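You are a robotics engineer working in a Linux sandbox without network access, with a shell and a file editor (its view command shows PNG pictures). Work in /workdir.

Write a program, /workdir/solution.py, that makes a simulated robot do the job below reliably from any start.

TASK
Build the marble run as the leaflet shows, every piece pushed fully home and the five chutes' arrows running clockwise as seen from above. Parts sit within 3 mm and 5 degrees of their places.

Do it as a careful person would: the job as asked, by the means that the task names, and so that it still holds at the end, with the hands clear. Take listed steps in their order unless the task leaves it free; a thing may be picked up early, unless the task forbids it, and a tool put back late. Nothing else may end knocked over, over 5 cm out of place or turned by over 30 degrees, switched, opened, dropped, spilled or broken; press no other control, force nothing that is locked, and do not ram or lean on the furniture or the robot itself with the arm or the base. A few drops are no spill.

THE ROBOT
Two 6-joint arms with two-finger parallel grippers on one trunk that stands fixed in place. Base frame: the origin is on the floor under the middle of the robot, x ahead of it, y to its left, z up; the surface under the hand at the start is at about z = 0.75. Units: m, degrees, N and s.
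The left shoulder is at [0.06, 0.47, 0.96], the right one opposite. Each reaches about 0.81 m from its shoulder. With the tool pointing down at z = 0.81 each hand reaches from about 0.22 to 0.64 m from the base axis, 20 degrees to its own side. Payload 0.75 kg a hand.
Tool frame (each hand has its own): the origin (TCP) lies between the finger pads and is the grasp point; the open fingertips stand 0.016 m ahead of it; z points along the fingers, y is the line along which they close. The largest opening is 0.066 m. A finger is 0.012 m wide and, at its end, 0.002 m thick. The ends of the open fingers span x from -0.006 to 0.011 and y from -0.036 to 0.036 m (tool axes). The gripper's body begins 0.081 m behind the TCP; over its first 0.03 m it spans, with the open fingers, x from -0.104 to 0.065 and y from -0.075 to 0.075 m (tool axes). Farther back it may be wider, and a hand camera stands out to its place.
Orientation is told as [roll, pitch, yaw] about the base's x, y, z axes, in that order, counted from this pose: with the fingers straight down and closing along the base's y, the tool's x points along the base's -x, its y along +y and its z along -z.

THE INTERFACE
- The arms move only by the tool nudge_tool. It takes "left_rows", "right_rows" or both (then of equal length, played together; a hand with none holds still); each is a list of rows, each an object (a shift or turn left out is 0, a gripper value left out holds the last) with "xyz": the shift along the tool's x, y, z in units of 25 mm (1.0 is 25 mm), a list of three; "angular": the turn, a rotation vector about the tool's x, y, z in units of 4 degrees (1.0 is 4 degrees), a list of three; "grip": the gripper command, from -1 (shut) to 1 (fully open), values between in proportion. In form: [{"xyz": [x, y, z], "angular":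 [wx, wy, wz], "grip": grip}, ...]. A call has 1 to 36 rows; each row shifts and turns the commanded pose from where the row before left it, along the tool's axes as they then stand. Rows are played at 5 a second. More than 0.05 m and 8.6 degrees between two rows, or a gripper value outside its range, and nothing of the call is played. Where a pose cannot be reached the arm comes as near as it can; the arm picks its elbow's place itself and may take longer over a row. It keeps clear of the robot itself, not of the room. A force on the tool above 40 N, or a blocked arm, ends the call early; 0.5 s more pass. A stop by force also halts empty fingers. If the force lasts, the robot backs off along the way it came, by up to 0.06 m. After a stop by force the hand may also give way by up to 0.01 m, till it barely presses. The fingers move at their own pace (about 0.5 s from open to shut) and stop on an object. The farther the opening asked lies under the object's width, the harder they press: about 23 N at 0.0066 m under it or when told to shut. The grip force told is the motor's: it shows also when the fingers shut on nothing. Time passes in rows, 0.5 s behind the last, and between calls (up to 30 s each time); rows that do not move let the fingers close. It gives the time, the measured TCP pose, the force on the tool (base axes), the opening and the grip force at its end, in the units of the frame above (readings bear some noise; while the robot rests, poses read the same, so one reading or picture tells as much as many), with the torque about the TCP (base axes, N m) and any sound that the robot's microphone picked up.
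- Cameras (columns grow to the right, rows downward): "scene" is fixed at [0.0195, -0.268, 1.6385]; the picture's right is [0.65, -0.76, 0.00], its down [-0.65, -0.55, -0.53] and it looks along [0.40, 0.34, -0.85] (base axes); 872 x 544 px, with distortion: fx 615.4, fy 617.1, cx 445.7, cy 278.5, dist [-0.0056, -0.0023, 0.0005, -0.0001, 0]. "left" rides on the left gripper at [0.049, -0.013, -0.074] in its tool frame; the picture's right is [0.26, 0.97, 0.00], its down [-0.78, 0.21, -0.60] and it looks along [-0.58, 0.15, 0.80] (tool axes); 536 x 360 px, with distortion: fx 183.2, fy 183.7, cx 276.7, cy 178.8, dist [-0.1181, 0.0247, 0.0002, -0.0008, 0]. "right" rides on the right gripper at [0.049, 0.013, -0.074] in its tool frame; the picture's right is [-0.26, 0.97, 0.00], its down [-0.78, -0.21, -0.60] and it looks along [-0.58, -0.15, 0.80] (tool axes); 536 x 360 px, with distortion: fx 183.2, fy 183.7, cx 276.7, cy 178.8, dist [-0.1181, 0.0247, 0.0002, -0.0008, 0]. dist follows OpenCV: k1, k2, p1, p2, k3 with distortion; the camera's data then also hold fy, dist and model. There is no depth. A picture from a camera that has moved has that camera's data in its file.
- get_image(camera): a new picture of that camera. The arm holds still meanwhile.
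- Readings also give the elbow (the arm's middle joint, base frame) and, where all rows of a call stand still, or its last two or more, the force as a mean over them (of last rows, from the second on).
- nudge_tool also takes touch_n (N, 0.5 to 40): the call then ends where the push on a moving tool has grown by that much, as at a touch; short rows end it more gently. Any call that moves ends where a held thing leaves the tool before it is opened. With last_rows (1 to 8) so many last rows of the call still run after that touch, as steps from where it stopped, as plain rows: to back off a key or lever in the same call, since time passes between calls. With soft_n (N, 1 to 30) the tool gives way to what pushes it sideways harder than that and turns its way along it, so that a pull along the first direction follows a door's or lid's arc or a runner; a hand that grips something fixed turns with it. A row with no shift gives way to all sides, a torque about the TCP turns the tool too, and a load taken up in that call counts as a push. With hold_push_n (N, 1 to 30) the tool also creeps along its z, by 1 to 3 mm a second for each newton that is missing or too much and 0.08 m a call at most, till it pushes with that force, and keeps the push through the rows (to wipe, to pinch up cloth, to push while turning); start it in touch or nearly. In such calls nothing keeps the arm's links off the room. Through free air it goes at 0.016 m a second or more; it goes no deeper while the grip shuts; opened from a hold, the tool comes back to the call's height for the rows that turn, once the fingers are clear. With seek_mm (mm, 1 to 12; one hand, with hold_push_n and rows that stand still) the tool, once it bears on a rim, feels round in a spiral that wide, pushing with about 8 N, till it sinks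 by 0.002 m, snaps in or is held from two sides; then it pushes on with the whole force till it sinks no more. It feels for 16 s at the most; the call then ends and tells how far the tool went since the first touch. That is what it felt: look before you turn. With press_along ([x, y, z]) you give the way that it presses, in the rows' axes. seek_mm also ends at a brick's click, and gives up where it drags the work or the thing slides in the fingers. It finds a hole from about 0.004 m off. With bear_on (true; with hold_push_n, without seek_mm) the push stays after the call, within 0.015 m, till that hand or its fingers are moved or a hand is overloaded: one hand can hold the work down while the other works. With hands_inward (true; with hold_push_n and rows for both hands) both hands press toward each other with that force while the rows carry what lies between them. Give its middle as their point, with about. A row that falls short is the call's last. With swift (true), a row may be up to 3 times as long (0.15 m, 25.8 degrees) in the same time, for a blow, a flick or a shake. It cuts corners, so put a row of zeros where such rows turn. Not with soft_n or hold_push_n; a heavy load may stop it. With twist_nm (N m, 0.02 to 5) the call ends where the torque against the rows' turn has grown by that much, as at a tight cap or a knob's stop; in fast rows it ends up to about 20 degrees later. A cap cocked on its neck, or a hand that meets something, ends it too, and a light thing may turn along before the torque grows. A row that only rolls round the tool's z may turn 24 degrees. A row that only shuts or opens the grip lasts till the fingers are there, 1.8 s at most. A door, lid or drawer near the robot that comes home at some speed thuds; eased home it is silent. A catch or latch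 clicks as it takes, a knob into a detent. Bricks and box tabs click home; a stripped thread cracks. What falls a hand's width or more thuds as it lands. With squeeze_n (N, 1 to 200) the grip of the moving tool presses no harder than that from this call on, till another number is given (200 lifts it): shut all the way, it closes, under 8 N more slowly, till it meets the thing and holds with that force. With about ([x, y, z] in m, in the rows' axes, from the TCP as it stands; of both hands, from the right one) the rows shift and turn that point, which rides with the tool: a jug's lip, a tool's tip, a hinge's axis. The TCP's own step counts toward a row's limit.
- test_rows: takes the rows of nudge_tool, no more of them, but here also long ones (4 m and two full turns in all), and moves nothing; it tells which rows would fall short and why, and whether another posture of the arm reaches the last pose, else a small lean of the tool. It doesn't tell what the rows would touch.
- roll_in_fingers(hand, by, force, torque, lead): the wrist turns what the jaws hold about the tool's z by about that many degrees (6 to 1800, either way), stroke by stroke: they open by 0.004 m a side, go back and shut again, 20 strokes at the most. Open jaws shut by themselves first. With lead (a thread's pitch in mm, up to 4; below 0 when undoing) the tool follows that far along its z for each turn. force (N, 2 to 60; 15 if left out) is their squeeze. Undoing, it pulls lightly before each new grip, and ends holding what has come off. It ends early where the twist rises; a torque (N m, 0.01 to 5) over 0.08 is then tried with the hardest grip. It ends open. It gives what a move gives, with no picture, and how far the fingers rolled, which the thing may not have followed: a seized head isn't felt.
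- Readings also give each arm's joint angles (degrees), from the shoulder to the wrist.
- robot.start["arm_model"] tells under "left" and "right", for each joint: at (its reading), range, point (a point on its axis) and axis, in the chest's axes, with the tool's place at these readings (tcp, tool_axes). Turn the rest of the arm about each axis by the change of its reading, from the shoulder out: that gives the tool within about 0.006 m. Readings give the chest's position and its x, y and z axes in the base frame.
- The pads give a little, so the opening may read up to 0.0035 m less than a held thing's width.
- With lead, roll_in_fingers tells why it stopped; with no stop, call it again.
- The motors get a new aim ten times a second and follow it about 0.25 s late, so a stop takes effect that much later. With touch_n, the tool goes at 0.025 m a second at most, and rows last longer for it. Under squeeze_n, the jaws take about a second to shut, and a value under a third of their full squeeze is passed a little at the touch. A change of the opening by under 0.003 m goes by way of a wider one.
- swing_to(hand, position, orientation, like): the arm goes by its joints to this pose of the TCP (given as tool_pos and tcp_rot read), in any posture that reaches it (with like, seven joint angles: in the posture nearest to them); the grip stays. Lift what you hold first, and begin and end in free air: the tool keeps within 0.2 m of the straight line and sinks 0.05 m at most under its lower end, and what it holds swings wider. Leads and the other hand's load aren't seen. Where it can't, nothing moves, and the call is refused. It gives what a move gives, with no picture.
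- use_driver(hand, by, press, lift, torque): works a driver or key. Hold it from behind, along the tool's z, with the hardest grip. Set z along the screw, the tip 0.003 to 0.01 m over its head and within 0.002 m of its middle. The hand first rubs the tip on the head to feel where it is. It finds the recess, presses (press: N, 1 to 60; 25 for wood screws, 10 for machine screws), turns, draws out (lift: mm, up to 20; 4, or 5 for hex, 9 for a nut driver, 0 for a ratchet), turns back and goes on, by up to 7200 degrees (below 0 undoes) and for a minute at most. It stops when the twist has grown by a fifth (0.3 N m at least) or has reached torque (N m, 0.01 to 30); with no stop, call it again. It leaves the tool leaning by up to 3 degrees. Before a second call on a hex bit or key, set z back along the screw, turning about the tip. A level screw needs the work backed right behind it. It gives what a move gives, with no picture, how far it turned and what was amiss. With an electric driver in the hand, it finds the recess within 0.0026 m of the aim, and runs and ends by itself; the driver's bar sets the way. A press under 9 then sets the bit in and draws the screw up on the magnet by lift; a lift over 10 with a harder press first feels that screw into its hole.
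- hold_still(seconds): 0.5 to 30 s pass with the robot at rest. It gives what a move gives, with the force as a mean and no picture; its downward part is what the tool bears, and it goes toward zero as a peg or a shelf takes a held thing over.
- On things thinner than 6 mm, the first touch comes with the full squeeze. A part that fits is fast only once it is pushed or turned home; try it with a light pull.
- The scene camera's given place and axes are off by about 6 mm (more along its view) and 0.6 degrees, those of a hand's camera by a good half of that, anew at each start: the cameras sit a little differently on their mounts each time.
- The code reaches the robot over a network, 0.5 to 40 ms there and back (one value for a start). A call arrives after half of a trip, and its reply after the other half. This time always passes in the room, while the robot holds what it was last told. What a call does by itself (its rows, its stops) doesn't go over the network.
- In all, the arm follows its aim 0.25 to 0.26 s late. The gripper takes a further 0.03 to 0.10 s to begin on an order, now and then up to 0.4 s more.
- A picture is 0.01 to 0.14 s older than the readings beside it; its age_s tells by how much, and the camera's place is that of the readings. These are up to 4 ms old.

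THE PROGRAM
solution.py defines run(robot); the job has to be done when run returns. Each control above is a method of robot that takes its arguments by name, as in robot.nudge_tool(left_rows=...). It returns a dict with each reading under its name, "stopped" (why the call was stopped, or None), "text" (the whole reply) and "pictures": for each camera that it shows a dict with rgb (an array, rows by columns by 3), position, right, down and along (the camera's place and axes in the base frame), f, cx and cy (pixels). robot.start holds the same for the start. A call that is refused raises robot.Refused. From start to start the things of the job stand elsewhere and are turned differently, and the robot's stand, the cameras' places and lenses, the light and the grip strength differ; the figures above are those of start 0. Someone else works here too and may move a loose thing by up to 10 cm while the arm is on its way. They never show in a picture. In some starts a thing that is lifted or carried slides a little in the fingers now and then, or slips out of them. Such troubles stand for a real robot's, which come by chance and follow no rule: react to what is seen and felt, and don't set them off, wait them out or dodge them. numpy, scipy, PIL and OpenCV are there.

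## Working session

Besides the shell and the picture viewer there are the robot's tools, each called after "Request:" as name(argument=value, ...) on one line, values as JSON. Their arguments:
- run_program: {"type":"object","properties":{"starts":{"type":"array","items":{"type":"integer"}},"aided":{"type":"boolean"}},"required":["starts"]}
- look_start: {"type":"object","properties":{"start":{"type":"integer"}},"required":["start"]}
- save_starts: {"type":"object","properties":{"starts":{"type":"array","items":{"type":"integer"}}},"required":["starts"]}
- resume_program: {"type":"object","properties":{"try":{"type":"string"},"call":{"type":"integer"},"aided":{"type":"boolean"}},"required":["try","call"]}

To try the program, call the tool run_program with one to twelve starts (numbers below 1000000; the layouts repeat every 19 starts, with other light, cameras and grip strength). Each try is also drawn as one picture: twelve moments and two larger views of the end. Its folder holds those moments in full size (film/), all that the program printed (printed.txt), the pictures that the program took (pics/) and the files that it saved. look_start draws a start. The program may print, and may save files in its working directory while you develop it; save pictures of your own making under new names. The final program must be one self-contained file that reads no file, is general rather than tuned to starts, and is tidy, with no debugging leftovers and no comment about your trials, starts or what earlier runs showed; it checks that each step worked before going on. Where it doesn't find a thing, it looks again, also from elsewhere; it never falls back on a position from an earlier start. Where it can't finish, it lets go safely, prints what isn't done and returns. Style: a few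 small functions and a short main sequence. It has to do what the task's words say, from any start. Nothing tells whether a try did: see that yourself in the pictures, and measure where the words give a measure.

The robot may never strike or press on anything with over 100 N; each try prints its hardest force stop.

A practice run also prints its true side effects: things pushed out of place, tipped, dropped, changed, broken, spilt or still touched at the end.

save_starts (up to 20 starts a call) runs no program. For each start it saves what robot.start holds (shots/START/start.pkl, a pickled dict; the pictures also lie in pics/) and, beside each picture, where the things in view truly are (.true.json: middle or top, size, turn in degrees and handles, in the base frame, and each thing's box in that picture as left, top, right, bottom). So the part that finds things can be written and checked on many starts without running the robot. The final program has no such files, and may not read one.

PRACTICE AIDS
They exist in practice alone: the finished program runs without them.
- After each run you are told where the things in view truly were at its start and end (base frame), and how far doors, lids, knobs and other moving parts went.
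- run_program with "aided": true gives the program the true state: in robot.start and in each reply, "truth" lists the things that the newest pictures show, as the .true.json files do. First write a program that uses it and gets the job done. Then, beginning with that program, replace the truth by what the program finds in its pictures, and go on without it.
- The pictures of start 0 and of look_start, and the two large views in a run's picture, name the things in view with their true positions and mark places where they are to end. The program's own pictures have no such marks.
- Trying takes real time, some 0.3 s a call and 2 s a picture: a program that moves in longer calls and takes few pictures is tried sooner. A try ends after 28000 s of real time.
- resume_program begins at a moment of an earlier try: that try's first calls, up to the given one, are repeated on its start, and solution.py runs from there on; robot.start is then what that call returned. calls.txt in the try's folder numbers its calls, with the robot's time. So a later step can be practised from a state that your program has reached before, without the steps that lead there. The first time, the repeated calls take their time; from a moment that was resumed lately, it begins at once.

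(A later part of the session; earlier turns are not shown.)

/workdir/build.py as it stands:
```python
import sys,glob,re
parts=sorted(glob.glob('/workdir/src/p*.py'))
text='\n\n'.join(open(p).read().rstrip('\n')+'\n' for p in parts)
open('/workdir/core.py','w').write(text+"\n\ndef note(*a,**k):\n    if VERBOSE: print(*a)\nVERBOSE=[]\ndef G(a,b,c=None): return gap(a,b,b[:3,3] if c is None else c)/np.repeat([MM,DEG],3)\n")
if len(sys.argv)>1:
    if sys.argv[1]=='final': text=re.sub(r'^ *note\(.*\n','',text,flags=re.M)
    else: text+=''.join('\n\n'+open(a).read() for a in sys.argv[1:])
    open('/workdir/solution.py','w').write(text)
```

```bash
cd /workdir && cat src/p7*.py src/p8*.py
```

```text
# --------------------------------------------------------------------- scene

STOREY, SOCKET = 36 * MM, 8 * MM
FRONT_LEFT, FRONT_RIGHT, BACK_LEFT, BACK_RIGHT, MIDDLE = (-50, 50), (-50, -50), (50, 50), (50, -50), (0, 0)
# The leaflet's steps, one for each storey: the pieces with their sockets, from an arrow's tail to its head.
LEAFLET = [
    [("tube", BACK_LEFT), ("tube", BACK_RIGHT), ("dish", FRONT_LEFT, MIDDLE), ("tube", FRONT_RIGHT)],
    [("tube", BACK_LEFT), ("tube", BACK_RIGHT), ("blue", FRONT_RIGHT, FRONT_LEFT)],
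    [("tube", BACK_LEFT), ("red", BACK_RIGHT, FRONT_RIGHT), ("tube", FRONT_LEFT)],
    [("yellow", BACK_LEFT, BACK_RIGHT), ("tube", FRONT_LEFT), ("tube", FRONT_RIGHT)],
    [("purple", FRONT_LEFT, BACK_LEFT), ("tube", FRONT_RIGHT)],
    [("orange", FRONT_RIGHT, FRONT_LEFT)],
    [("spire", FRONT_LEFT), ("funnel", FRONT_RIGHT)],
]
SEATS = [Body(SHAPES[kind], frame(rotation(heading(np.subtract(sockets[-1], sockets[0])) * Z),
                                  np.r_[sockets[0], 0] * MM + (SOCKET + storey * STOREY) * Z)
              @ frame(origin=-SHAPES[kind].posts[0]), kind)
         for storey, step in enumerate(LEAFLET) for kind, *sockets in step]


class Heights:
    """A map of how high things stand. All that lies above it is free."""

    ORIGIN, STEP, SIZE = np.array([0.0, -0.7]), 2 * MM, np.array([450, 720])
    MARGINS_MM = np.array([0, 2, 4, 8, 12, 20])

    def __init__(self, bodies):
        tops = np.full(self.SIZE, DESK_TOP, np.float32)
        for body in bodies:
            window, footprint = self.footprint(body)
            np.maximum(tops[window], footprint, out=tops[window])
        discs = [cv2.getStructuringElement(cv2.MORPH_ELLIPSE, (margin + 1,) * 2) for margin in self.MARGINS_MM[1:]]
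        self.maps = np.array([cv2.dilate(tops, disc).ravel() for disc in discs])

    @classmethod
    def cells(cls, points):
        return ((points[..., :2] - cls.ORIGIN) / cls.STEP + 0.5).astype(int).clip(0, cls.SIZE - 1)

    @classmethod
    @functools.lru_cache(80)
    def footprint(cls, body):
        cells = cls.cells(body.skin)
        window = tuple(slice(low, high + 1) for low, high in zip(cells.min(0), cells.max(0)))
        xy, tops = np.moveaxis(np.mgrid[window], 0, -1) * cls.STEP + cls.ORIGIN, 0
        for planes in body.solids:
            planes = np.unique(planes, axis=0)
            rises = planes[:, 2] + 1e-9
            levels = -(xy @ planes[:, :2].T + planes[:, 3] - 0.3 * MM) / rises
            top = levels[..., rises > 0].min(-1)
            tops = np.maximum(tops, np.where(top >= levels[..., rises < 0].max(-1), top, 0))
        return window, tops.astype(np.float32)

    def around(self, points):
        """For each margin, the height of what stands that near to each point."""
        return self.maps.take(self.cells(points) @ [self.SIZE[1], 1], axis=1)

    def clearance(self, clouds):
        """The free distance, up to the widest margin, around each cloud of points."""
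        above = (clouds[..., 2].astype(np.float32) - self.around(clouds)).min(-1)
        return above.clip(self.MARGINS_MM[:-1, None] * MM, self.MARGINS_MM[-1] * MM).min(0)


class Scene:
    """Where the tower, the loose pieces and the things around them are."""

    def __init__(self, plate):
        leaflet = Shape().block([(x, y, z) for x, z in ((109, -6), (109, 6), (290, 262), (307, 262), (307, -6))
                                 for y in (-355, 53)])
        desk_things = Shape().box((180, 330), (50, 500), (-6, 22)).box((30, 330), (-600, -370), (-6, 18))
        trunk = Shape().box((-180, 178), (-600, 600), (700, 835))
        for y in (-470, 470):
            trunk.box((-40, 150), (y - 100, y + 100), (700, 920))
        self.plate, self.board, self.leaflet = (Body(shape, plate) for shape in (plate_shape(), add_board(Shape()), leaflet))
        self.desk_things, self.trunk = Body(desk_things, plate), Body(trunk, np.eye(4))
        self.built, self.loose, self.bad_poses = [], [], []

    @property
    def fixtures(self):
        return [self.board, self.leaflet, self.desk_things, self.trunk]

    @staticmethod
    @functools.lru_cache(40)
    def placed(seat, plate):
        return seat.at(plate.pose @ seat.pose)

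    @property
    def tower(self):
        return [self.plate] + [self.placed(seat, self.plate) for seat in SEATS if seat in self.built]

    @property
    def open_seats(self):
        return [self.placed(seat, self.plate) for seat in SEATS if seat not in self.built]

    def fill_next_seat(self):
        self.built.append(next(seat for seat in SEATS if seat not in self.built))

    def forget(self, piece):
        self.loose = [other for other in self.loose if other is not piece]
        self.built = [seat for seat in self.built if self.placed(seat, self.plate) is not piece]

    @property
    def missing(self):
        """The kinds of the pieces that are still needed and whose places aren't known."""
        return list((Counter(b.kind for b in self.open_seats) - Counter(b.kind for b in self.loose)).elements())

    def others(self, body):
        return [other for other in nearby(self.tower + self.loose, body.centre, 0.2) if other is not body]

    def heights(self, without=None):
        return Heights([body for body in self.fixtures + self.tower + self.loose if body is not without])

    def move_tower(self, motion):
        """Follows the part of a motion that slides the plate on the board."""
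        pose = motion @ self.plate.pose
        self.plate = self.plate.at(frame(rotation(heading(pose[:, 0]) * Z), (*pose[:2, 3], BOARD_TOP)))
# ------------------------------------------------------------------ planning

PAD_MIDDLE, FINGER_GAP, HOVER = 3.5 * MM, 6.5 * MM, 32 * MM
TILTS = np.array([0, 10, 20, 28, 35, 41, 47, 53, 62, 75, 90, 105, 120, 130, 136, 141]) * DEG
TILTS = np.r_[-TILTS[:0:-1], TILTS]
AZIMUTHS = np.arange(24) * 15 * DEG
REGRASP_COST = 4.0

Move = namedtuple("Move", "arm piece grip opening goal tool final")


@functools.cache
def grips(shape):
    """Tool poses in a piece's frame, by hold, tilt and azimuth."""
    turns = np.array([[frame(tool_axes(azimuth, tilt)) for azimuth in AZIMUTHS] for tilt in TILTS])
    return np.array([shifted(turns @ frame(origin=(-PAD_MIDDLE, 0, -ahead)), (x, 0, z))
                     for x, z, _, ahead in shape.holds])


def opening_for(shape):
    return min(2 * (shape.holds[0, 2] + FINGER_GAP), WIDE)


def shortfall(value, least, enough):
    """A cost that grows from 0 to 1 as a value sinks to its least, and is endless below that."""
    return np.where(value < least - 1e-6, np.inf, ((enough - value) / (enough - least)).clip(0))


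def crowding(poses, opening, heights):
    """The cost of how near the open hand comes to things."""
    costs = 2 * shortfall(heights.clearance(apply_each(poses, finger_points(opening))), 2 * MM, 4 * MM)
    free = np.isfinite(costs)
    costs[free] += 3 * shortfall(heights.clearance(apply_each(poses[free], HAND_POINTS)), 4 * MM, 16 * MM)
    return costs


@functools.cache
def own_crowding(shape, up):
    """For each grip, the cost of the piece itself being in the way of a hand from above."""
    upright = rotation(unit(np.cross(up, Z) + 1e-6 * X) * angle_between(np.array(up), Z))
    body = Body(shape, frame(upright, (0.45, 0, 1.2)))
    poses = body.pose @ grips(shape)
    costs, downward = np.full(poses.shape[:3], np.inf), poses[..., 2, 2] < 0.1
    costs[downward] = crowding(poses[downward], opening_for(shape), Heights([body])) / 4
    unusual = (((shape.holds - shape.holds[0])[:, [1, 3]] / (12 * MM, 5 * MM)) ** 2).sum(1)
    return costs + unusual[:, None, None]


def grip_costs(arm, body, heights, bad_poses):
    """How awkward each grip on a piece is for an arm; endless where it can't be had."""
    poses = body.pose @ grips(body.shape)
    costs = own_crowding(body.shape, tuple(body.pose[2, :3].round(1))) + 1 + poses[..., 2, 2]
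    left = np.isfinite(costs)
    leeway = np.minimum(arm.leeway(poses[left]), arm.leeway(shifted(poses[left], 0.06 * Z)))
    costs[left] += 4 * shortfall(leeway, 0, 20 * DEG) ** 2
    left = np.isfinite(costs)
    costs[left] += crowding(poses[left], opening_for(body.shape), heights)
    costs[left] += 3 * shortfall(heights.clearance(arm.forearm(arm.joints_for(poses[left]))), 8 * MM, 20 * MM)
    for bad in bad_poses:
        costs[left] += 3 * np.exp(-(((poses[left] - bad) * [1.5, 1.5, 1.5, 25]) ** 2).sum((1, 2)))
    return costs


@functools.cache
def sight_costs(arm, shape):
    """For each grip, how poorly the hand's camera would see the spigots and their sockets."""
    view = View(arm.robot.start["pictures"][arm.name], arm.mount, Body(finger_shape(2 * shape.holds[0, 2]), np.eye(4)))
    pieces = np.linalg.inv(grips(shape)).reshape(-1, 4, 4)
    costs = ((abs(TILTS[:, None] + 33 * DEG) - 60 * DEG) / (22 * DEG)) ** 2 + 6 * (TILTS[:, None] < 0)
    for post, height in itertools.product(shape.posts, (-8, 26)):
        points = apply_each(pieces, post + (16 * circle(8) + height * Z) * MM)
        unseen = 1 - np.array([view.shows(ring, []).mean() for ring in points])
        costs = costs + (4 if height < 0 else 2) * unseen.reshape(grips(shape).shape[:3]) ** 2
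    return costs


def stopovers(piece, scene, heights):
    """Poses on free parts of the board in which a piece can be put down to be gripped anew."""
    shape, random, found = piece.shape, np.random.default_rng(0), []
    rolls = [0] if piece.axis[2] > 0.7 else [0, *shape.rests[abs(np.sin(shape.rests)) > 0.5]]
    for roll in rolls * 3000:
        axes = rotation(random.uniform(-np.pi, np.pi) * Z) @ rotation(roll * X)
        spot = np.r_[random.uniform((-0.17, -0.32), (0.08, 0.32)), -(shape.skin @ axes[2]).min()]
        body, skin = piece.at(scene.board.pose @ frame(axes, spot)), apply(frame(axes, spot), shape.skin)
        on_board = (abs(skin[skin[:, 2] < 3 * MM, :2] - (-0.045, 0)) < (0.14, 0.335)).all()
        if on_board and heights.around(body.skin)[3].max() < BOARD_TOP + 2 * MM:
            found.append(body)
            if len(found) == 120 * len(rolls):
                break
    return found


def approaches(piece):
    """The poses in which a piece can be taken, with their costs: a lying tube also askew, for the fingers to square it."""
    yield piece, 0
    if piece.kind == "tube" and abs(piece.axis[2]) < 0.3:
        for skew in np.array([-20, 20, -35, 35]) * DEG:
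            yield piece.at(twist(np.r_[0, 0, 0, skew * Z], piece.centre) @ piece.pose), 12 * abs(skew)


def plan_move(arms, scene, pieces, ends, seated=True):
    """The first move of the cheapest way to bring one of the pieces to one of the ends; None if there is none.

    Tables of costs run by place, arm, hold, tilt and azimuth.
    """
    def table(bodies, heights):
        return np.array([[grip_costs(arm, body, heights, scene.bad_poses) for arm in arms] for body in bodies])

    def any_spin(costs):
        return costs.min(-1, keepdims=True) + 0 * AZIMUTHS if shape.round else costs

    starts = [(piece, taken, table([taken], scene.heights(without=piece)) + cost)
              for piece in pieces for taken, cost in approaches(piece)]
    if not ends or all(np.isinf(costs.min()) for *_, costs in starts):
        return None
    shape, picking, goals = ends[0].shape, np.vstack([costs for *_, costs in starts]), list(ends)
    heights = scene.heights(without=pieces[0] if len(pieces) == 1 else None)
    onward = ending = table(ends, heights) + seated * np.array([sight_costs(arm, shape) for arm in arms])
    for regrasps in range(3):
        if (picking + any_spin(onward.min(0))).min() < (regrasps + 1.2) * REGRASP_COST + picking.min() + ending.min():
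            break
        if not regrasps:
            goals += stopovers(min(pieces, key=lambda piece: piece.axis[2]), scene, heights)
            between = (table(goals, heights).T + [1 - goal.axis[2] for goal in goals]).T[len(ends):]
        rest = (between + any_spin(onward.min(0))).min((1, 2, 3, 4), keepdims=True)
        onward = np.vstack([ending, between + rest + REGRASP_COST])
    totals = picking + any_spin(onward.min(0))
    if np.isinf(totals.min()):
        return None
    start, arm, hold, tilt, azimuth = np.unravel_index(totals.argmin(), totals.shape)
    (piece, taken, _), ring = starts[start], grips(shape)[hold, tilt]
    goal = any_spin(onward)[:, arm, hold, tilt, azimuth].argmin()
    tool = goals[goal].pose @ ring[onward[goal, arm, hold, tilt].argmin() if shape.round else azimuth]
    note("plan", piece.kind, arms[arm].name, "cost %.1f" % totals.min(), "pick %.1f" % picking[start, arm, hold, tilt, azimuth], "hold", hold, "tilt %.0f" % (TILTS[tilt] / DEG) + "s" * (taken is not piece), "az", azimuth * 15, "from", (piece.centre / MM).round(), "up %.1f" % piece.axis[2], *(["SEAT"] if goal == 0 and seated else ["to", (goals[goal].centre / MM).round(), "up %.1f" % goals[goal].axis[2]]))
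    return Move(arms[arm], piece, inverse(piece.pose) @ taken.pose @ ring[azimuth],
                opening_for(shape) if taken is piece else 60 * MM, tool @ inverse(ring[azimuth]), tool, seated and goal == 0)


def best_grip(arms, body, heights):
    """The cost of the best grip on a body, with its arm, its approach and its index."""
    tables = [(grip_costs(arm, taken, heights, []) + cost, arm, taken) for arm in arms for taken, cost in approaches(body)]
    costs, arm, taken = min(tables, key=lambda table: table[0].min())
    return costs.min(), arm, taken, costs.argmin()


def blockers(arms, scene, body):
    """The loose pieces that stand in the way of a good grip on a body."""
    cost, arm, taken, index = best_grip(arms, body, Heights(scene.fixtures + scene.tower))
    if best_grip(arms, body, scene.heights(without=body))[0] <= cost + 2:
        return []
    return [piece for piece in nearby(scene.loose, body.centre, 0.3)
            if piece is not body and grip_costs(arm, taken, Heights([piece]), []).flat[index] > cost + 1]


def plan_clearing(arms, scene, piece, body):
    """A move that takes a piece well away from a body and from the tower; None if there is none."""
    spots = [spot for spot in stopovers(piece, scene, scene.heights())
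             if not nearby([body], spot.centre, 0.25) and not nearby([scene.plate], spot.centre, 0.16)]
    return plan_move(arms, scene, [piece], spots, seated=False)


def possible_moves(arms, scene):
    """Moves toward the next seat, or None where one can't be made.

    Pieces that the growing tower would hem in come first.
    """
    seat, unbuilt = scene.open_seats[0], Heights(scene.open_seats)
    finished = Heights(scene.fixtures + scene.tower + scene.open_seats)
    pieces = [piece for piece in scene.loose if piece.kind == seat.kind]
    plights = {piece: np.inf if unbuilt.around(piece.skin)[0].max() > BOARD_TOP else best_grip(arms, piece, finished)[0]
               for piece in scene.loose}
    for piece in sorted(plights, key=plights.get, reverse=True):
        if plights[piece] > (4 if piece in pieces else 20):
            yield from (plan_clearing(arms, scene, other, piece) for other in blockers(arms, scene, piece))
            yield plan_move(arms, scene, [piece], [seat]) if piece in pieces else plan_clearing(arms, scene, piece, seat)
    if pieces:
        yield plan_move(arms, scene, pieces, [seat])
        for body in pieces + [seat]:
            yield from (plan_clearing(arms, scene, other, body) for other in blockers(arms, scene, body))


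def next_move(arms, scene):
    for move in filter(None, possible_moves(arms, scene)):
        return move
    raise Setback(f"there is no {scene.open_seats[0].kind} piece within sight and reach")


def ladder(arm, q):
    """Postures that lift the tool straight up, as far as the arm can."""
    rungs = [q]
    for height in (20, 40, 65, 90, 130, 170, 210, 250, 290):
        pose = shifted(arm.tool_at(q), height * MM * Z)
        if arm.leeway(pose) < -4 * DEG or abs(arm.joints_for(pose) - rungs[-1]).max() > 35 * DEG:
            break
        rungs.append(arm.joints_for(pose))
    return rungs


def path_clearance(arm, waypoints, heights):
    postures = np.vstack([np.linspace(a, b, arm.strides(a, b, 0.015, 6 * DEG) + 1) for a, b in itertools.pairwise(waypoints)])
    points = [HAND_POINTS, *([arm.load.skin[::3], finger_points(round(arm.opening, 3))] if arm.load else [finger_points(0.05)])]
    clouds = apply_each(np.array([arm.tool_at(q) for q in postures]), np.vstack(points))
    return heights.clearance(np.hstack([clouds, arm.forearm(postures)])).min()


def plan_route(arm, goal, heights):
    """Postures that lead up, across and down to the goal posture, clear of all things."""
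    routes = []
    ups, downs = ladder(arm, arm.q), ladder(arm, goal)
    for i, j in itertools.product(range(len(ups)), range(len(downs))):
        middle, lift = (ups[i] + downs[j]) / 2, np.eye(6)[1] * DEG
        for detour, via in ((0, []), (3.5, [middle - 8 * lift]), (7.5, [middle - 22 * lift]), (12.5, [REST])):
            routes.append((i + j + detour, ups[:i], [ups[i], *via, downs[j]], downs[:j][::-1]))
    best, best_cost = None, np.inf
    for length, up, across, down in sorted(routes, key=lambda route: route[0]):
        if length >= best_cost:
            break
        cost = length + 16 * shortfall(path_clearance(arm, across, heights), 4 * MM, 20 * MM)
        if cost < best_cost:
            best, best_cost = up + across + down, cost
    if best is None:
        raise Setback("no free way")
    return best[1:]
```

```bash
cd /workdir && cat src/p9*.py
```

```text
# ------------------------------------------------------------- keeping track

def forget_moved(views, scene):
    """Forgets the pieces that the views should show but don't."""
    for piece in scene.loose + scene.tower[:0:-1]:
        others = scene.others(piece)
        close_views = [view for view in best_views(views, piece.centre, others, 4) if nearby([piece], view.eye, 0.33)]
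        if len(close_views) > 1 and colour_share(close_views, piece, others) < 0.6:
            fit = locate(close_views, piece, doubt_about(piece, 2, 1.5), others)
            if fit.count > 80 and fit.share < 0.4:
                note("  forget", piece.kind, (piece.centre / MM).round(), fit.share)
                scene.forget(piece)


def find_tower(views, scene):
    """Finds the tower again, in case its plate has been moved."""
    tower, close_views = Assembly(scene.tower, scene.plate.centre), best_views(views, scene.plate.centre, [], 4)
    guesses = [scene.plate.pose, *(pose for pose in map(find_plate, views) if pose is not None)][:3]
    fits = [locate(close_views, Body(tower, guess @ inverse(scene.plate.pose)), spread([5, 5, 0.5], [0.2, 0.2, 4]), scene.loose)
            for guess in guesses]
    best = max(fits, key=lambda fit: fit.share)
    note("  tower", [round(fit.share, 2) for fit in fits], G(best.body.pose, np.eye(4), scene.plate.centre))
    if best.share < 0.4:
        raise Setback("the tower isn't in sight")
    scene.move_tower(best.body.pose)


def find_in_seat(views, scene):
    """Looks for a missing piece in the next seat; returns it in a list if it is there."""
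    seat = scene.open_seats[0]
    others = scene.others(seat)
    fit = locate(best_views(views, seat.centre, others), seat, doubt_about(seat, 2.5, 3), others)
    return [fit.body] if seat.kind in scene.missing and fit.share > 0.55 and not nearby(scene.loose, seat.centre, 0.02) else []


def search(arms, scene, shift):
    """Looks around for things that have moved, and for the pieces whose places aren't known."""
    views = []
    for arm in sorted(arms, key=is_parked):
        views += tour(arm, scene, shift)
        find_tower(views, scene)
        forget_moved(views, scene)
        scene.loose += find_in_seat(views, scene)
        scene.loose += find_pieces(views, scene)
        note("  searched", arm.name, "missing", scene.missing)
        if not scene.missing:
            return
    for storey in range(len(LEAFLET)):
        scene.loose += find_pieces(views, scene, storey)


def sight_load(arm, view, scene):
    """Measures how the held piece sits in the fingers; tells whether it was recognised."""
    held, axes = arm.held, arm.pose[:3, :3].T
    turns = np.array([4 * axes[1], 1.5 * np.cross(axes[1], held.axis), 2 * held.axis * (not held.shape.round)]) * DEG
    slips = np.block([[axes * [[2], [0.7], [2]] * MM, np.zeros((3, 3))],
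                      [np.cross(turns, held.centre - arm.pose[:3, 3]), turns]])
    fits = [locate([view], held, width * slips.T @ slips, scene.others(held)) for width in (0.3, 4)]
    fit = fits[1] if fits[1].share > fits[0].share + 0.03 else fits[0]
    note("    load", [(round(f.share, 2), round(f.count)) for f in fits], G(inverse(arm.pose) @ fit.body.pose, arm.load.pose, np.array([.0035, 0, .007])))
    if fit.share > 0.45:
        arm.load = fit.body.at(inverse(arm.pose) @ fit.body.pose)
    return fit.share > 0.45


def sight_seat(view, scene, piece):
    """Measures the sockets of the next seat; returns the piece as it would sit in them."""
    seat = scene.open_seats[0]
    around = [piece, *nearby(scene.loose, seat.centre)]
    fit = locate([view], Body(Assembly(scene.tower[-9:], seat.centre), np.eye(4)), spread([2, 2, 0.6], [0.2, 0.2, 0.8]), around)
    if fit.share < 0.45:
        raise Setback("the tower isn't as expected")
    motion, sockets = fit.body.pose, []
    tower = [body.at(motion @ body.pose) for body in scene.tower]
    for post in apply(motion, seat.posts):
        below = [body for body in tower if np.linalg.norm(body.posts + STOREY * Z - post, axis=1).min() < 5 * MM]
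        for body in below:
            others = around + [other for other in tower[-5:] if other is not body]
            post = apply(refine_pose([view], body, doubt_about(body, [0.6, 0.6, 0.2], 0.3), others).body.pose @ inverse(body.pose), post)
        sockets.append(post)
    note("    seat", round(fit.share, 2), round(fit.count), G(motion, np.eye(4), seat.centre), ((sockets - apply(motion, seat.posts)) / MM).ravel())
    scene.move_tower(motion)
    axes = rotation(np.cross(piece.axis, motion[:3, 2])) @ piece.pose[:3, :3]
    if len(sockets) == 2:
        axes = rotation(np.cross(axes[:, 0], unit(sockets[1] - sockets[0]))) @ axes
    return piece.at(frame(axes, np.mean(sockets, 0) - axes @ piece.shape.posts.mean(0)))


# ------------------------------------------------------------------- working

def is_parked(arm):
    return abs(arm.q - REST).max() < 3 * DEG


def park(arm, scene):
    if not is_parked(arm):
        arm.follow(plan_route(arm, REST, scene.heights()))


def hover(arm, scene, pose, opening=None):
    arm.follow(plan_route(arm, arm.posture(shifted(pose, HOVER * Z)), scene.heights()), opening=opening)
    return arm.look()


def release(arm, opening):
    arm.grip(opening)
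    arm.load = None
    arm.follow(ladder(arm, arm.q)[:3], pace=0.3)


def pick_up(move, scene):
    arm, piece = move.arm, move.piece
    view = hover(arm, scene, piece.pose @ move.grip, move.opening)
    fit = locate([view], piece, doubt_about(piece, [2.5, 2.5, 1], 1.5), scene.others(piece))
    note("    pick", round(fit.share, 2), round(fit.count), G(fit.body.pose, piece.pose, piece.centre))
    scene.loose.remove(piece)
    if fit.share < 0.5:
        raise Setback(f"the {piece.kind} piece isn't where it was")
    pose = fit.body.pose @ move.grip
    arm.settle(shifted(pose, 0.85 * HOVER * Z))
    arm.ease_to(pose)
    note("    at", G(arm.pose, pose))
    arm.grip(0)
    if arm.opening < 1.4 * piece.shape.holds[0, 2]:
        release(arm, move.opening)
        raise Setback(f"the fingers missed the {piece.kind} piece")
    held = inverse(arm.pose) @ fit.body.pose
    pinched = apply(held, move.grip[2, 3] * Z + min(piece.shape.posts, key=lambda post: abs(post[0] - move.grip[0, 3])))
    squaring = np.cross(held[:3, 2], held[:3, 2] * [1, 0, 1])
    arm.load = piece.at(twist(np.r_[-pinched * Y, squaring], pinched) @ held)
    note("    closed", arm.opening, G(arm.pose, pose))


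def put_down(arm, scene, goal, tool):
    """Sets the held piece on the board or the desk, with the tool as planned if it can't be turned to suit."""
    sight_load(arm, hover(arm, scene, tool), scene)
    pose = goal @ inverse(arm.load.pose)
    if arm.leeway(pose) < -2 * DEG:
        pose = shifted(tool, (arm.load.at(goal).skin[:, 2].min() - apply(tool, arm.load.skin)[:, 2].min()) * Z)
    arm.settle(shifted(pose, 20 * MM * Z))
    arm.ease_to(shifted(pose, 3 * MM * Z))
    for newtons in (0.7, 2, 3.5):
        if arm.pose[2, 3] > pose[2, 3] + 1 * MM:
            arm.press(pose, newtons)
    note("    down", G(arm.pose, pose))
    scene.loose.append(arm.held)
    release(arm, opening_for(arm.load.shape))


def line_up(arm, seated):
    """Brings the held piece's spigots just over their sockets."""
    home = seated.pose @ inverse(arm.load.pose)
    for height in (3.5, 2.5, 2, 1.5):
        arm.settle(shifted(home, (SOCKET + height * MM) * Z))
        misses = arm.held.posts - seated.posts
        note("      line", (misses / MM).ravel())
        if np.linalg.norm(misses[:, :2], axis=1).max() < 0.7 * MM:
            break


def push_home(arm, seated):
    """Lowers the held piece, and presses it only once it has entered; tells whether it is home."""
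    home = seated.pose @ inverse(arm.load.pose)
    for height, newtons, highest in ((5, 0, 9.9), (2, 0, 6.5), (0, 3, 6.5), (0, 6, 4)):
        arm.press(shifted(home, height * MM * Z), newtons)
        note("      push", height, newtons, ((arm.held.posts - seated.posts) / MM).ravel())
        if arm.pose[2, 3] - home[2, 3] > highest * MM:
            return False
    arm.press(home, 0)
    return True


def insert(arm, scene, tool):
    """Fits the held piece into the next seat; later attempts feel around the measured place."""
    view = hover(arm, scene, tool)
    for attempt, offset in enumerate([0 * X, 0 * X, 0 * X, *circle(5)]):
        if not sight_load(arm, view, scene):
            raise Setback(f"the {arm.load.kind} piece has shifted in the fingers")
        seated = sight_seat(view, scene, arm.held)
        if attempt:
            seated = seated.at(shifted(seated.pose, offset * MM))
            line_up(arm, seated)
            if push_home(arm, seated):
                return
            arm.ease_to(shifted(arm.pose, SOCKET * Z))
        arm.settle(shifted(seated.pose @ inverse(arm.load.pose), 2 * SOCKET * Z))
        view = arm.look()
    raise Setback(f"the {arm.load.kind} piece doesn't go in")


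def check_seated(arm, scene, piece):
    """Looks at a piece that was let go in its seat, and counts it as built if it is home."""
    view = arm.look()
    fit = locate([view], piece, doubt_about(piece, 1.5, 1), scene.others(piece))
    misses = fit.body.posts - sight_seat(view, scene, fit.body).posts
    note("    check", round(fit.share, 2), round(fit.count), (misses / MM).ravel())
    if fit.share < 0.45 or abs(misses).max() > 2.5 * MM:
        scene.loose += [fit.body] if fit.share > 0.3 else []
        raise Setback(f"the {piece.kind} piece isn't seen to be home")
    scene.fill_next_seat()


def carry_out(move, scene):
    arm = move.arm
    try:
        pick_up(move, scene)
        if move.final:
            insert(arm, scene, move.tool)
            piece = arm.held
            release(arm, opening_for(piece.shape))
            check_seated(arm, scene, piece)
        else:
            put_down(arm, scene, move.goal, move.tool)
    except Setback:
        scene.bad_poses.append(shifted(arm.pose, -HOVER / 2 * Z))
        free_hand(move, scene)
        raise


def free_hand(move, scene):
    """After a setback, puts a piece that is still held back where it came from."""
    arm = move.arm
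    for _ in range(3):
        with contextlib.suppress(Setback):
            if arm.load and arm.opening < 15 * MM:
                release(arm, move.opening)
            elif arm.load:
                put_down(arm, scene, move.piece.pose, move.piece.pose @ move.grip)
    if arm.load:
        release(arm, move.opening)


def build(arms, scene):
    """Fills the seats in their order, looking around anew after each setback."""
    tries, in_doubt = Counter(), False
    while scene.open_seats:
        stage = len(scene.built)
        tries[stage] += 1 + in_doubt
        if tries[stage] > 14:
            raise Setback("too many tries without headway")
        try:
            if in_doubt or scene.missing:
                search(arms, scene, 25 * MM * circle(7)[tries.total() % 7])
            move, in_doubt = next_move(arms, scene), False
            for arm in arms:
                if arm is not move.arm:
                    park(arm, scene)
            carry_out(move, scene)
        except Setback as setback:
            print(f"Trying again: {setback}.")
            in_doubt = True


def run(robot):
    arms, scene = [Arm(robot, "left"), Arm(robot, "right")], None
    try:
        for arm in arms:
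            arm.swing(REST)
        scene = survey(arms)
        build(arms, scene)
        print("The marble run is built.")
    except Setback as setback:
        unbuilt = scene.open_seats if scene else SEATS
        print(f"Not finished: {setback}. Not in place: {', '.join(seat.kind for seat in unbuilt)}.")
    for arm in arms if scene else ():
        with contextlib.suppress(Setback):
            park(arm, scene)
```

```bash
cd /workdir && cp -r src src_018 && python build.py final && awk 'length>120{print FILENAME":"FNR": "length}' solution.py | wc -l; awk 'length>120 && $0 !~ /^ *note\(/ {print FILENAME":"FNR": "length": "$0}' src/p*.py; grep -n "note\|G(" solution.py
```

```text
20
src/p2_shapes.py:169: 123:     shape = Shape(posts=(-50, 50), holds=[(x, *hold) for x in (-50, 50) for hold in COLUMN_HOLDS], rests=(0, 90, -90, 180))
src/p2_shapes.py:177: 124:     shape = Shape(middle=(41, 0, 18), posts=(0, 70.7), holds=[(0, *hold) for hold in COLUMN_HOLDS], rests=(0, 90, -90, 180))
src/p2_shapes.py:188: 121:     return Shape(middle=(0, 0, 16), holds=[(0, 17.5, 16, 10)], rests=(0, 118)).lathe(0, SPIGOT + [(16, 18.5), (1.7, 44)])
src/p3_vision.py:165: 126:                 rows.append(np.c_[(motion * normals[..., None]).sum(1), *view.nearest_edges(pixels, normals, reach), weights])
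src/p4_arm.py:62: 125:         along = np.stack([np.cos(waist) * np.sin(lean + bend), np.sin(waist) * np.sin(lean + bend), np.cos(lean + bend)], -1)
src/p4_arm.py:65: 125:                          np.arccos(m[..., 2, 2].clip(-1, 1)), np.arctan2(m[..., 2, 1], -m[..., 2, 0])], -1) - self.errors[:6]
src/p5_survey.py:6: 122:     (-0.05, 0.06, 0.27, -50, 10), (-0.12, 0.03, 0.15, -5, 25), (-0.08, 0.08, 0.12, -45, 25), (-0.01, 0.12, 0.13, -85, 20),
src/p5_survey.py:29: 125:     score = cv2.blur(wood + red / 2, (78, 78)) * (1.6 * cv2.blur(board, (100, 100)) - cv2.blur(board, (78, 78))).clip(0, 0.3)
src/p6_pieces.py:29: 121:     votes = ((cv2.morphologyEx(votes, cv2.MORPH_TOPHAT, np.ones((int(2.4 * size / CELL),) * 2)) - 0.25) / 0.4).clip(0, 1)
src/p7_scene.py:73: 125:         self.plate, self.board, self.leaflet = (Body(shape, plate) for shape in (plate_shape(), add_board(Shape()), leaflet))
src/p8_plan.py:94: 123:     """The poses in which a piece can be taken, with their costs: a lying tube also askew, for the fingers to square it."""
src/p8_plan.py:136: 125:                 opening_for(shape) if taken is piece else 60 * MM, tool @ inverse(ring[azimuth]), tool, seated and goal == 0)
src/p8_plan.py:141: 123:     tables = [(grip_costs(arm, taken, heights, []) + cost, arm, taken) for arm in arms for taken, cost in approaches(body)]
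src/p8_plan.py:175: 121:             yield plan_move(arms, scene, [piece], [seat]) if piece in pieces else plan_clearing(arms, scene, piece, seat)
src/p8_plan.py:200: 126:     postures = np.vstack([np.linspace(a, b, arm.strides(a, b, 0.015, 6 * DEG) + 1) for a, b in itertools.pairwise(waypoints)])
src/p8_plan.py:201: 128:     points = [HAND_POINTS, *([arm.load.skin[::3], finger_points(round(arm.opening, 3))] if arm.load else [finger_points(0.05)])]
src/p9_work.py:19: 128:     fits = [locate(close_views, Body(tower, guess @ inverse(scene.plate.pose)), spread([5, 5, 0.5], [0.2, 0.2, 4]), scene.loose)
src/p9_work.py:33: 127:     return [fit.body] if seat.kind in scene.missing and fit.share > 0.55 and not nearby(scene.loose, seat.centre, 0.02) else []
src/p9_work.py:70: 128:     fit = locate([view], Body(Assembly(scene.tower[-9:], seat.centre), np.eye(4)), spread([2, 2, 0.6], [0.2, 0.2, 0.8]), around)
src/p9_work.py:79: 137:             post = apply(refine_pose([view], body, doubt_about(body, [0.6, 0.6, 0.2], 0.3), others).body.pose @ inverse(body.pose), post)
```

```bash
cd /workdir && cat ed.py; cat > lint.py <<'E'
import ast,sys,re,collections
src=open('solution.py').read();t=ast.parse(src)
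names=collections.Counter()
for n in ast.walk(t):
    if isinstance(n,ast.Name) and isinstance(n.ctx,ast.Load): names[n.id]+=1
    if isinstance(n,ast.Attribute) and isinstance(n.ctx,ast.Load): names[n.attr]+=1
for n in ast.walk(t):
    if isinstance(n,(ast.FunctionDef,ast.ClassDef)) and not names[n.name] and not n.name.startswith('__'): print('unused def',n.name)
    if isinstance(n,ast.Attribute) and isinstance(n.ctx,ast.Store) and not names[n.attr]: print('unused attr',n.attr)
    if isinstance(n,ast.FunctionDef):
        st={m.id for m in ast.walk(n) if isinstance(m,ast.Name) and isinstance(m.ctx,ast.Store)}|{a.arg for a in n.args.args}
        ld={m.id for m in ast.walk(n) if isinstance(m,ast.Name) and isinstance(m.ctx,ast.Load)}
        u=st-ld-{'_','self','cls'}
        if u: print('unused local',n.name,u)
        if n.end_lineno-n.lineno>24: print('long',n.name,n.end_lineno-n.lineno+1)
for n in t.body:
    if isinstance(n,ast.Assign):
        for m in ast.walk(n):
            if isinstance(m,ast.Name) and isinstance(m.ctx,ast.Store) and not names[m.id]: print('unused global',m.id)
print(len(src.split('\n')),'lines',sum(isinstance(n,ast.FunctionDef) for n in ast.walk(t)),'functions')
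E
python lint.py
```

```text
def edit(p,*pairs):
    import glob;p=glob.glob('/workdir/src/'+p+'*')[0] if p[0]=='p' and len(p)==2 else p
    s=open(p).read()
    for a,b in pairs:
        if isinstance(a,tuple): i=s.index(a[0]);j=s.index(a[1],i) if a[1] else len(s);s=s[:i]+b+s[j:]
        else: assert a in s,a;s=s.replace(a,b)
    open(p,'w').write(s)
long plan_move 35
unused def run
1570 lines 166 functions
```

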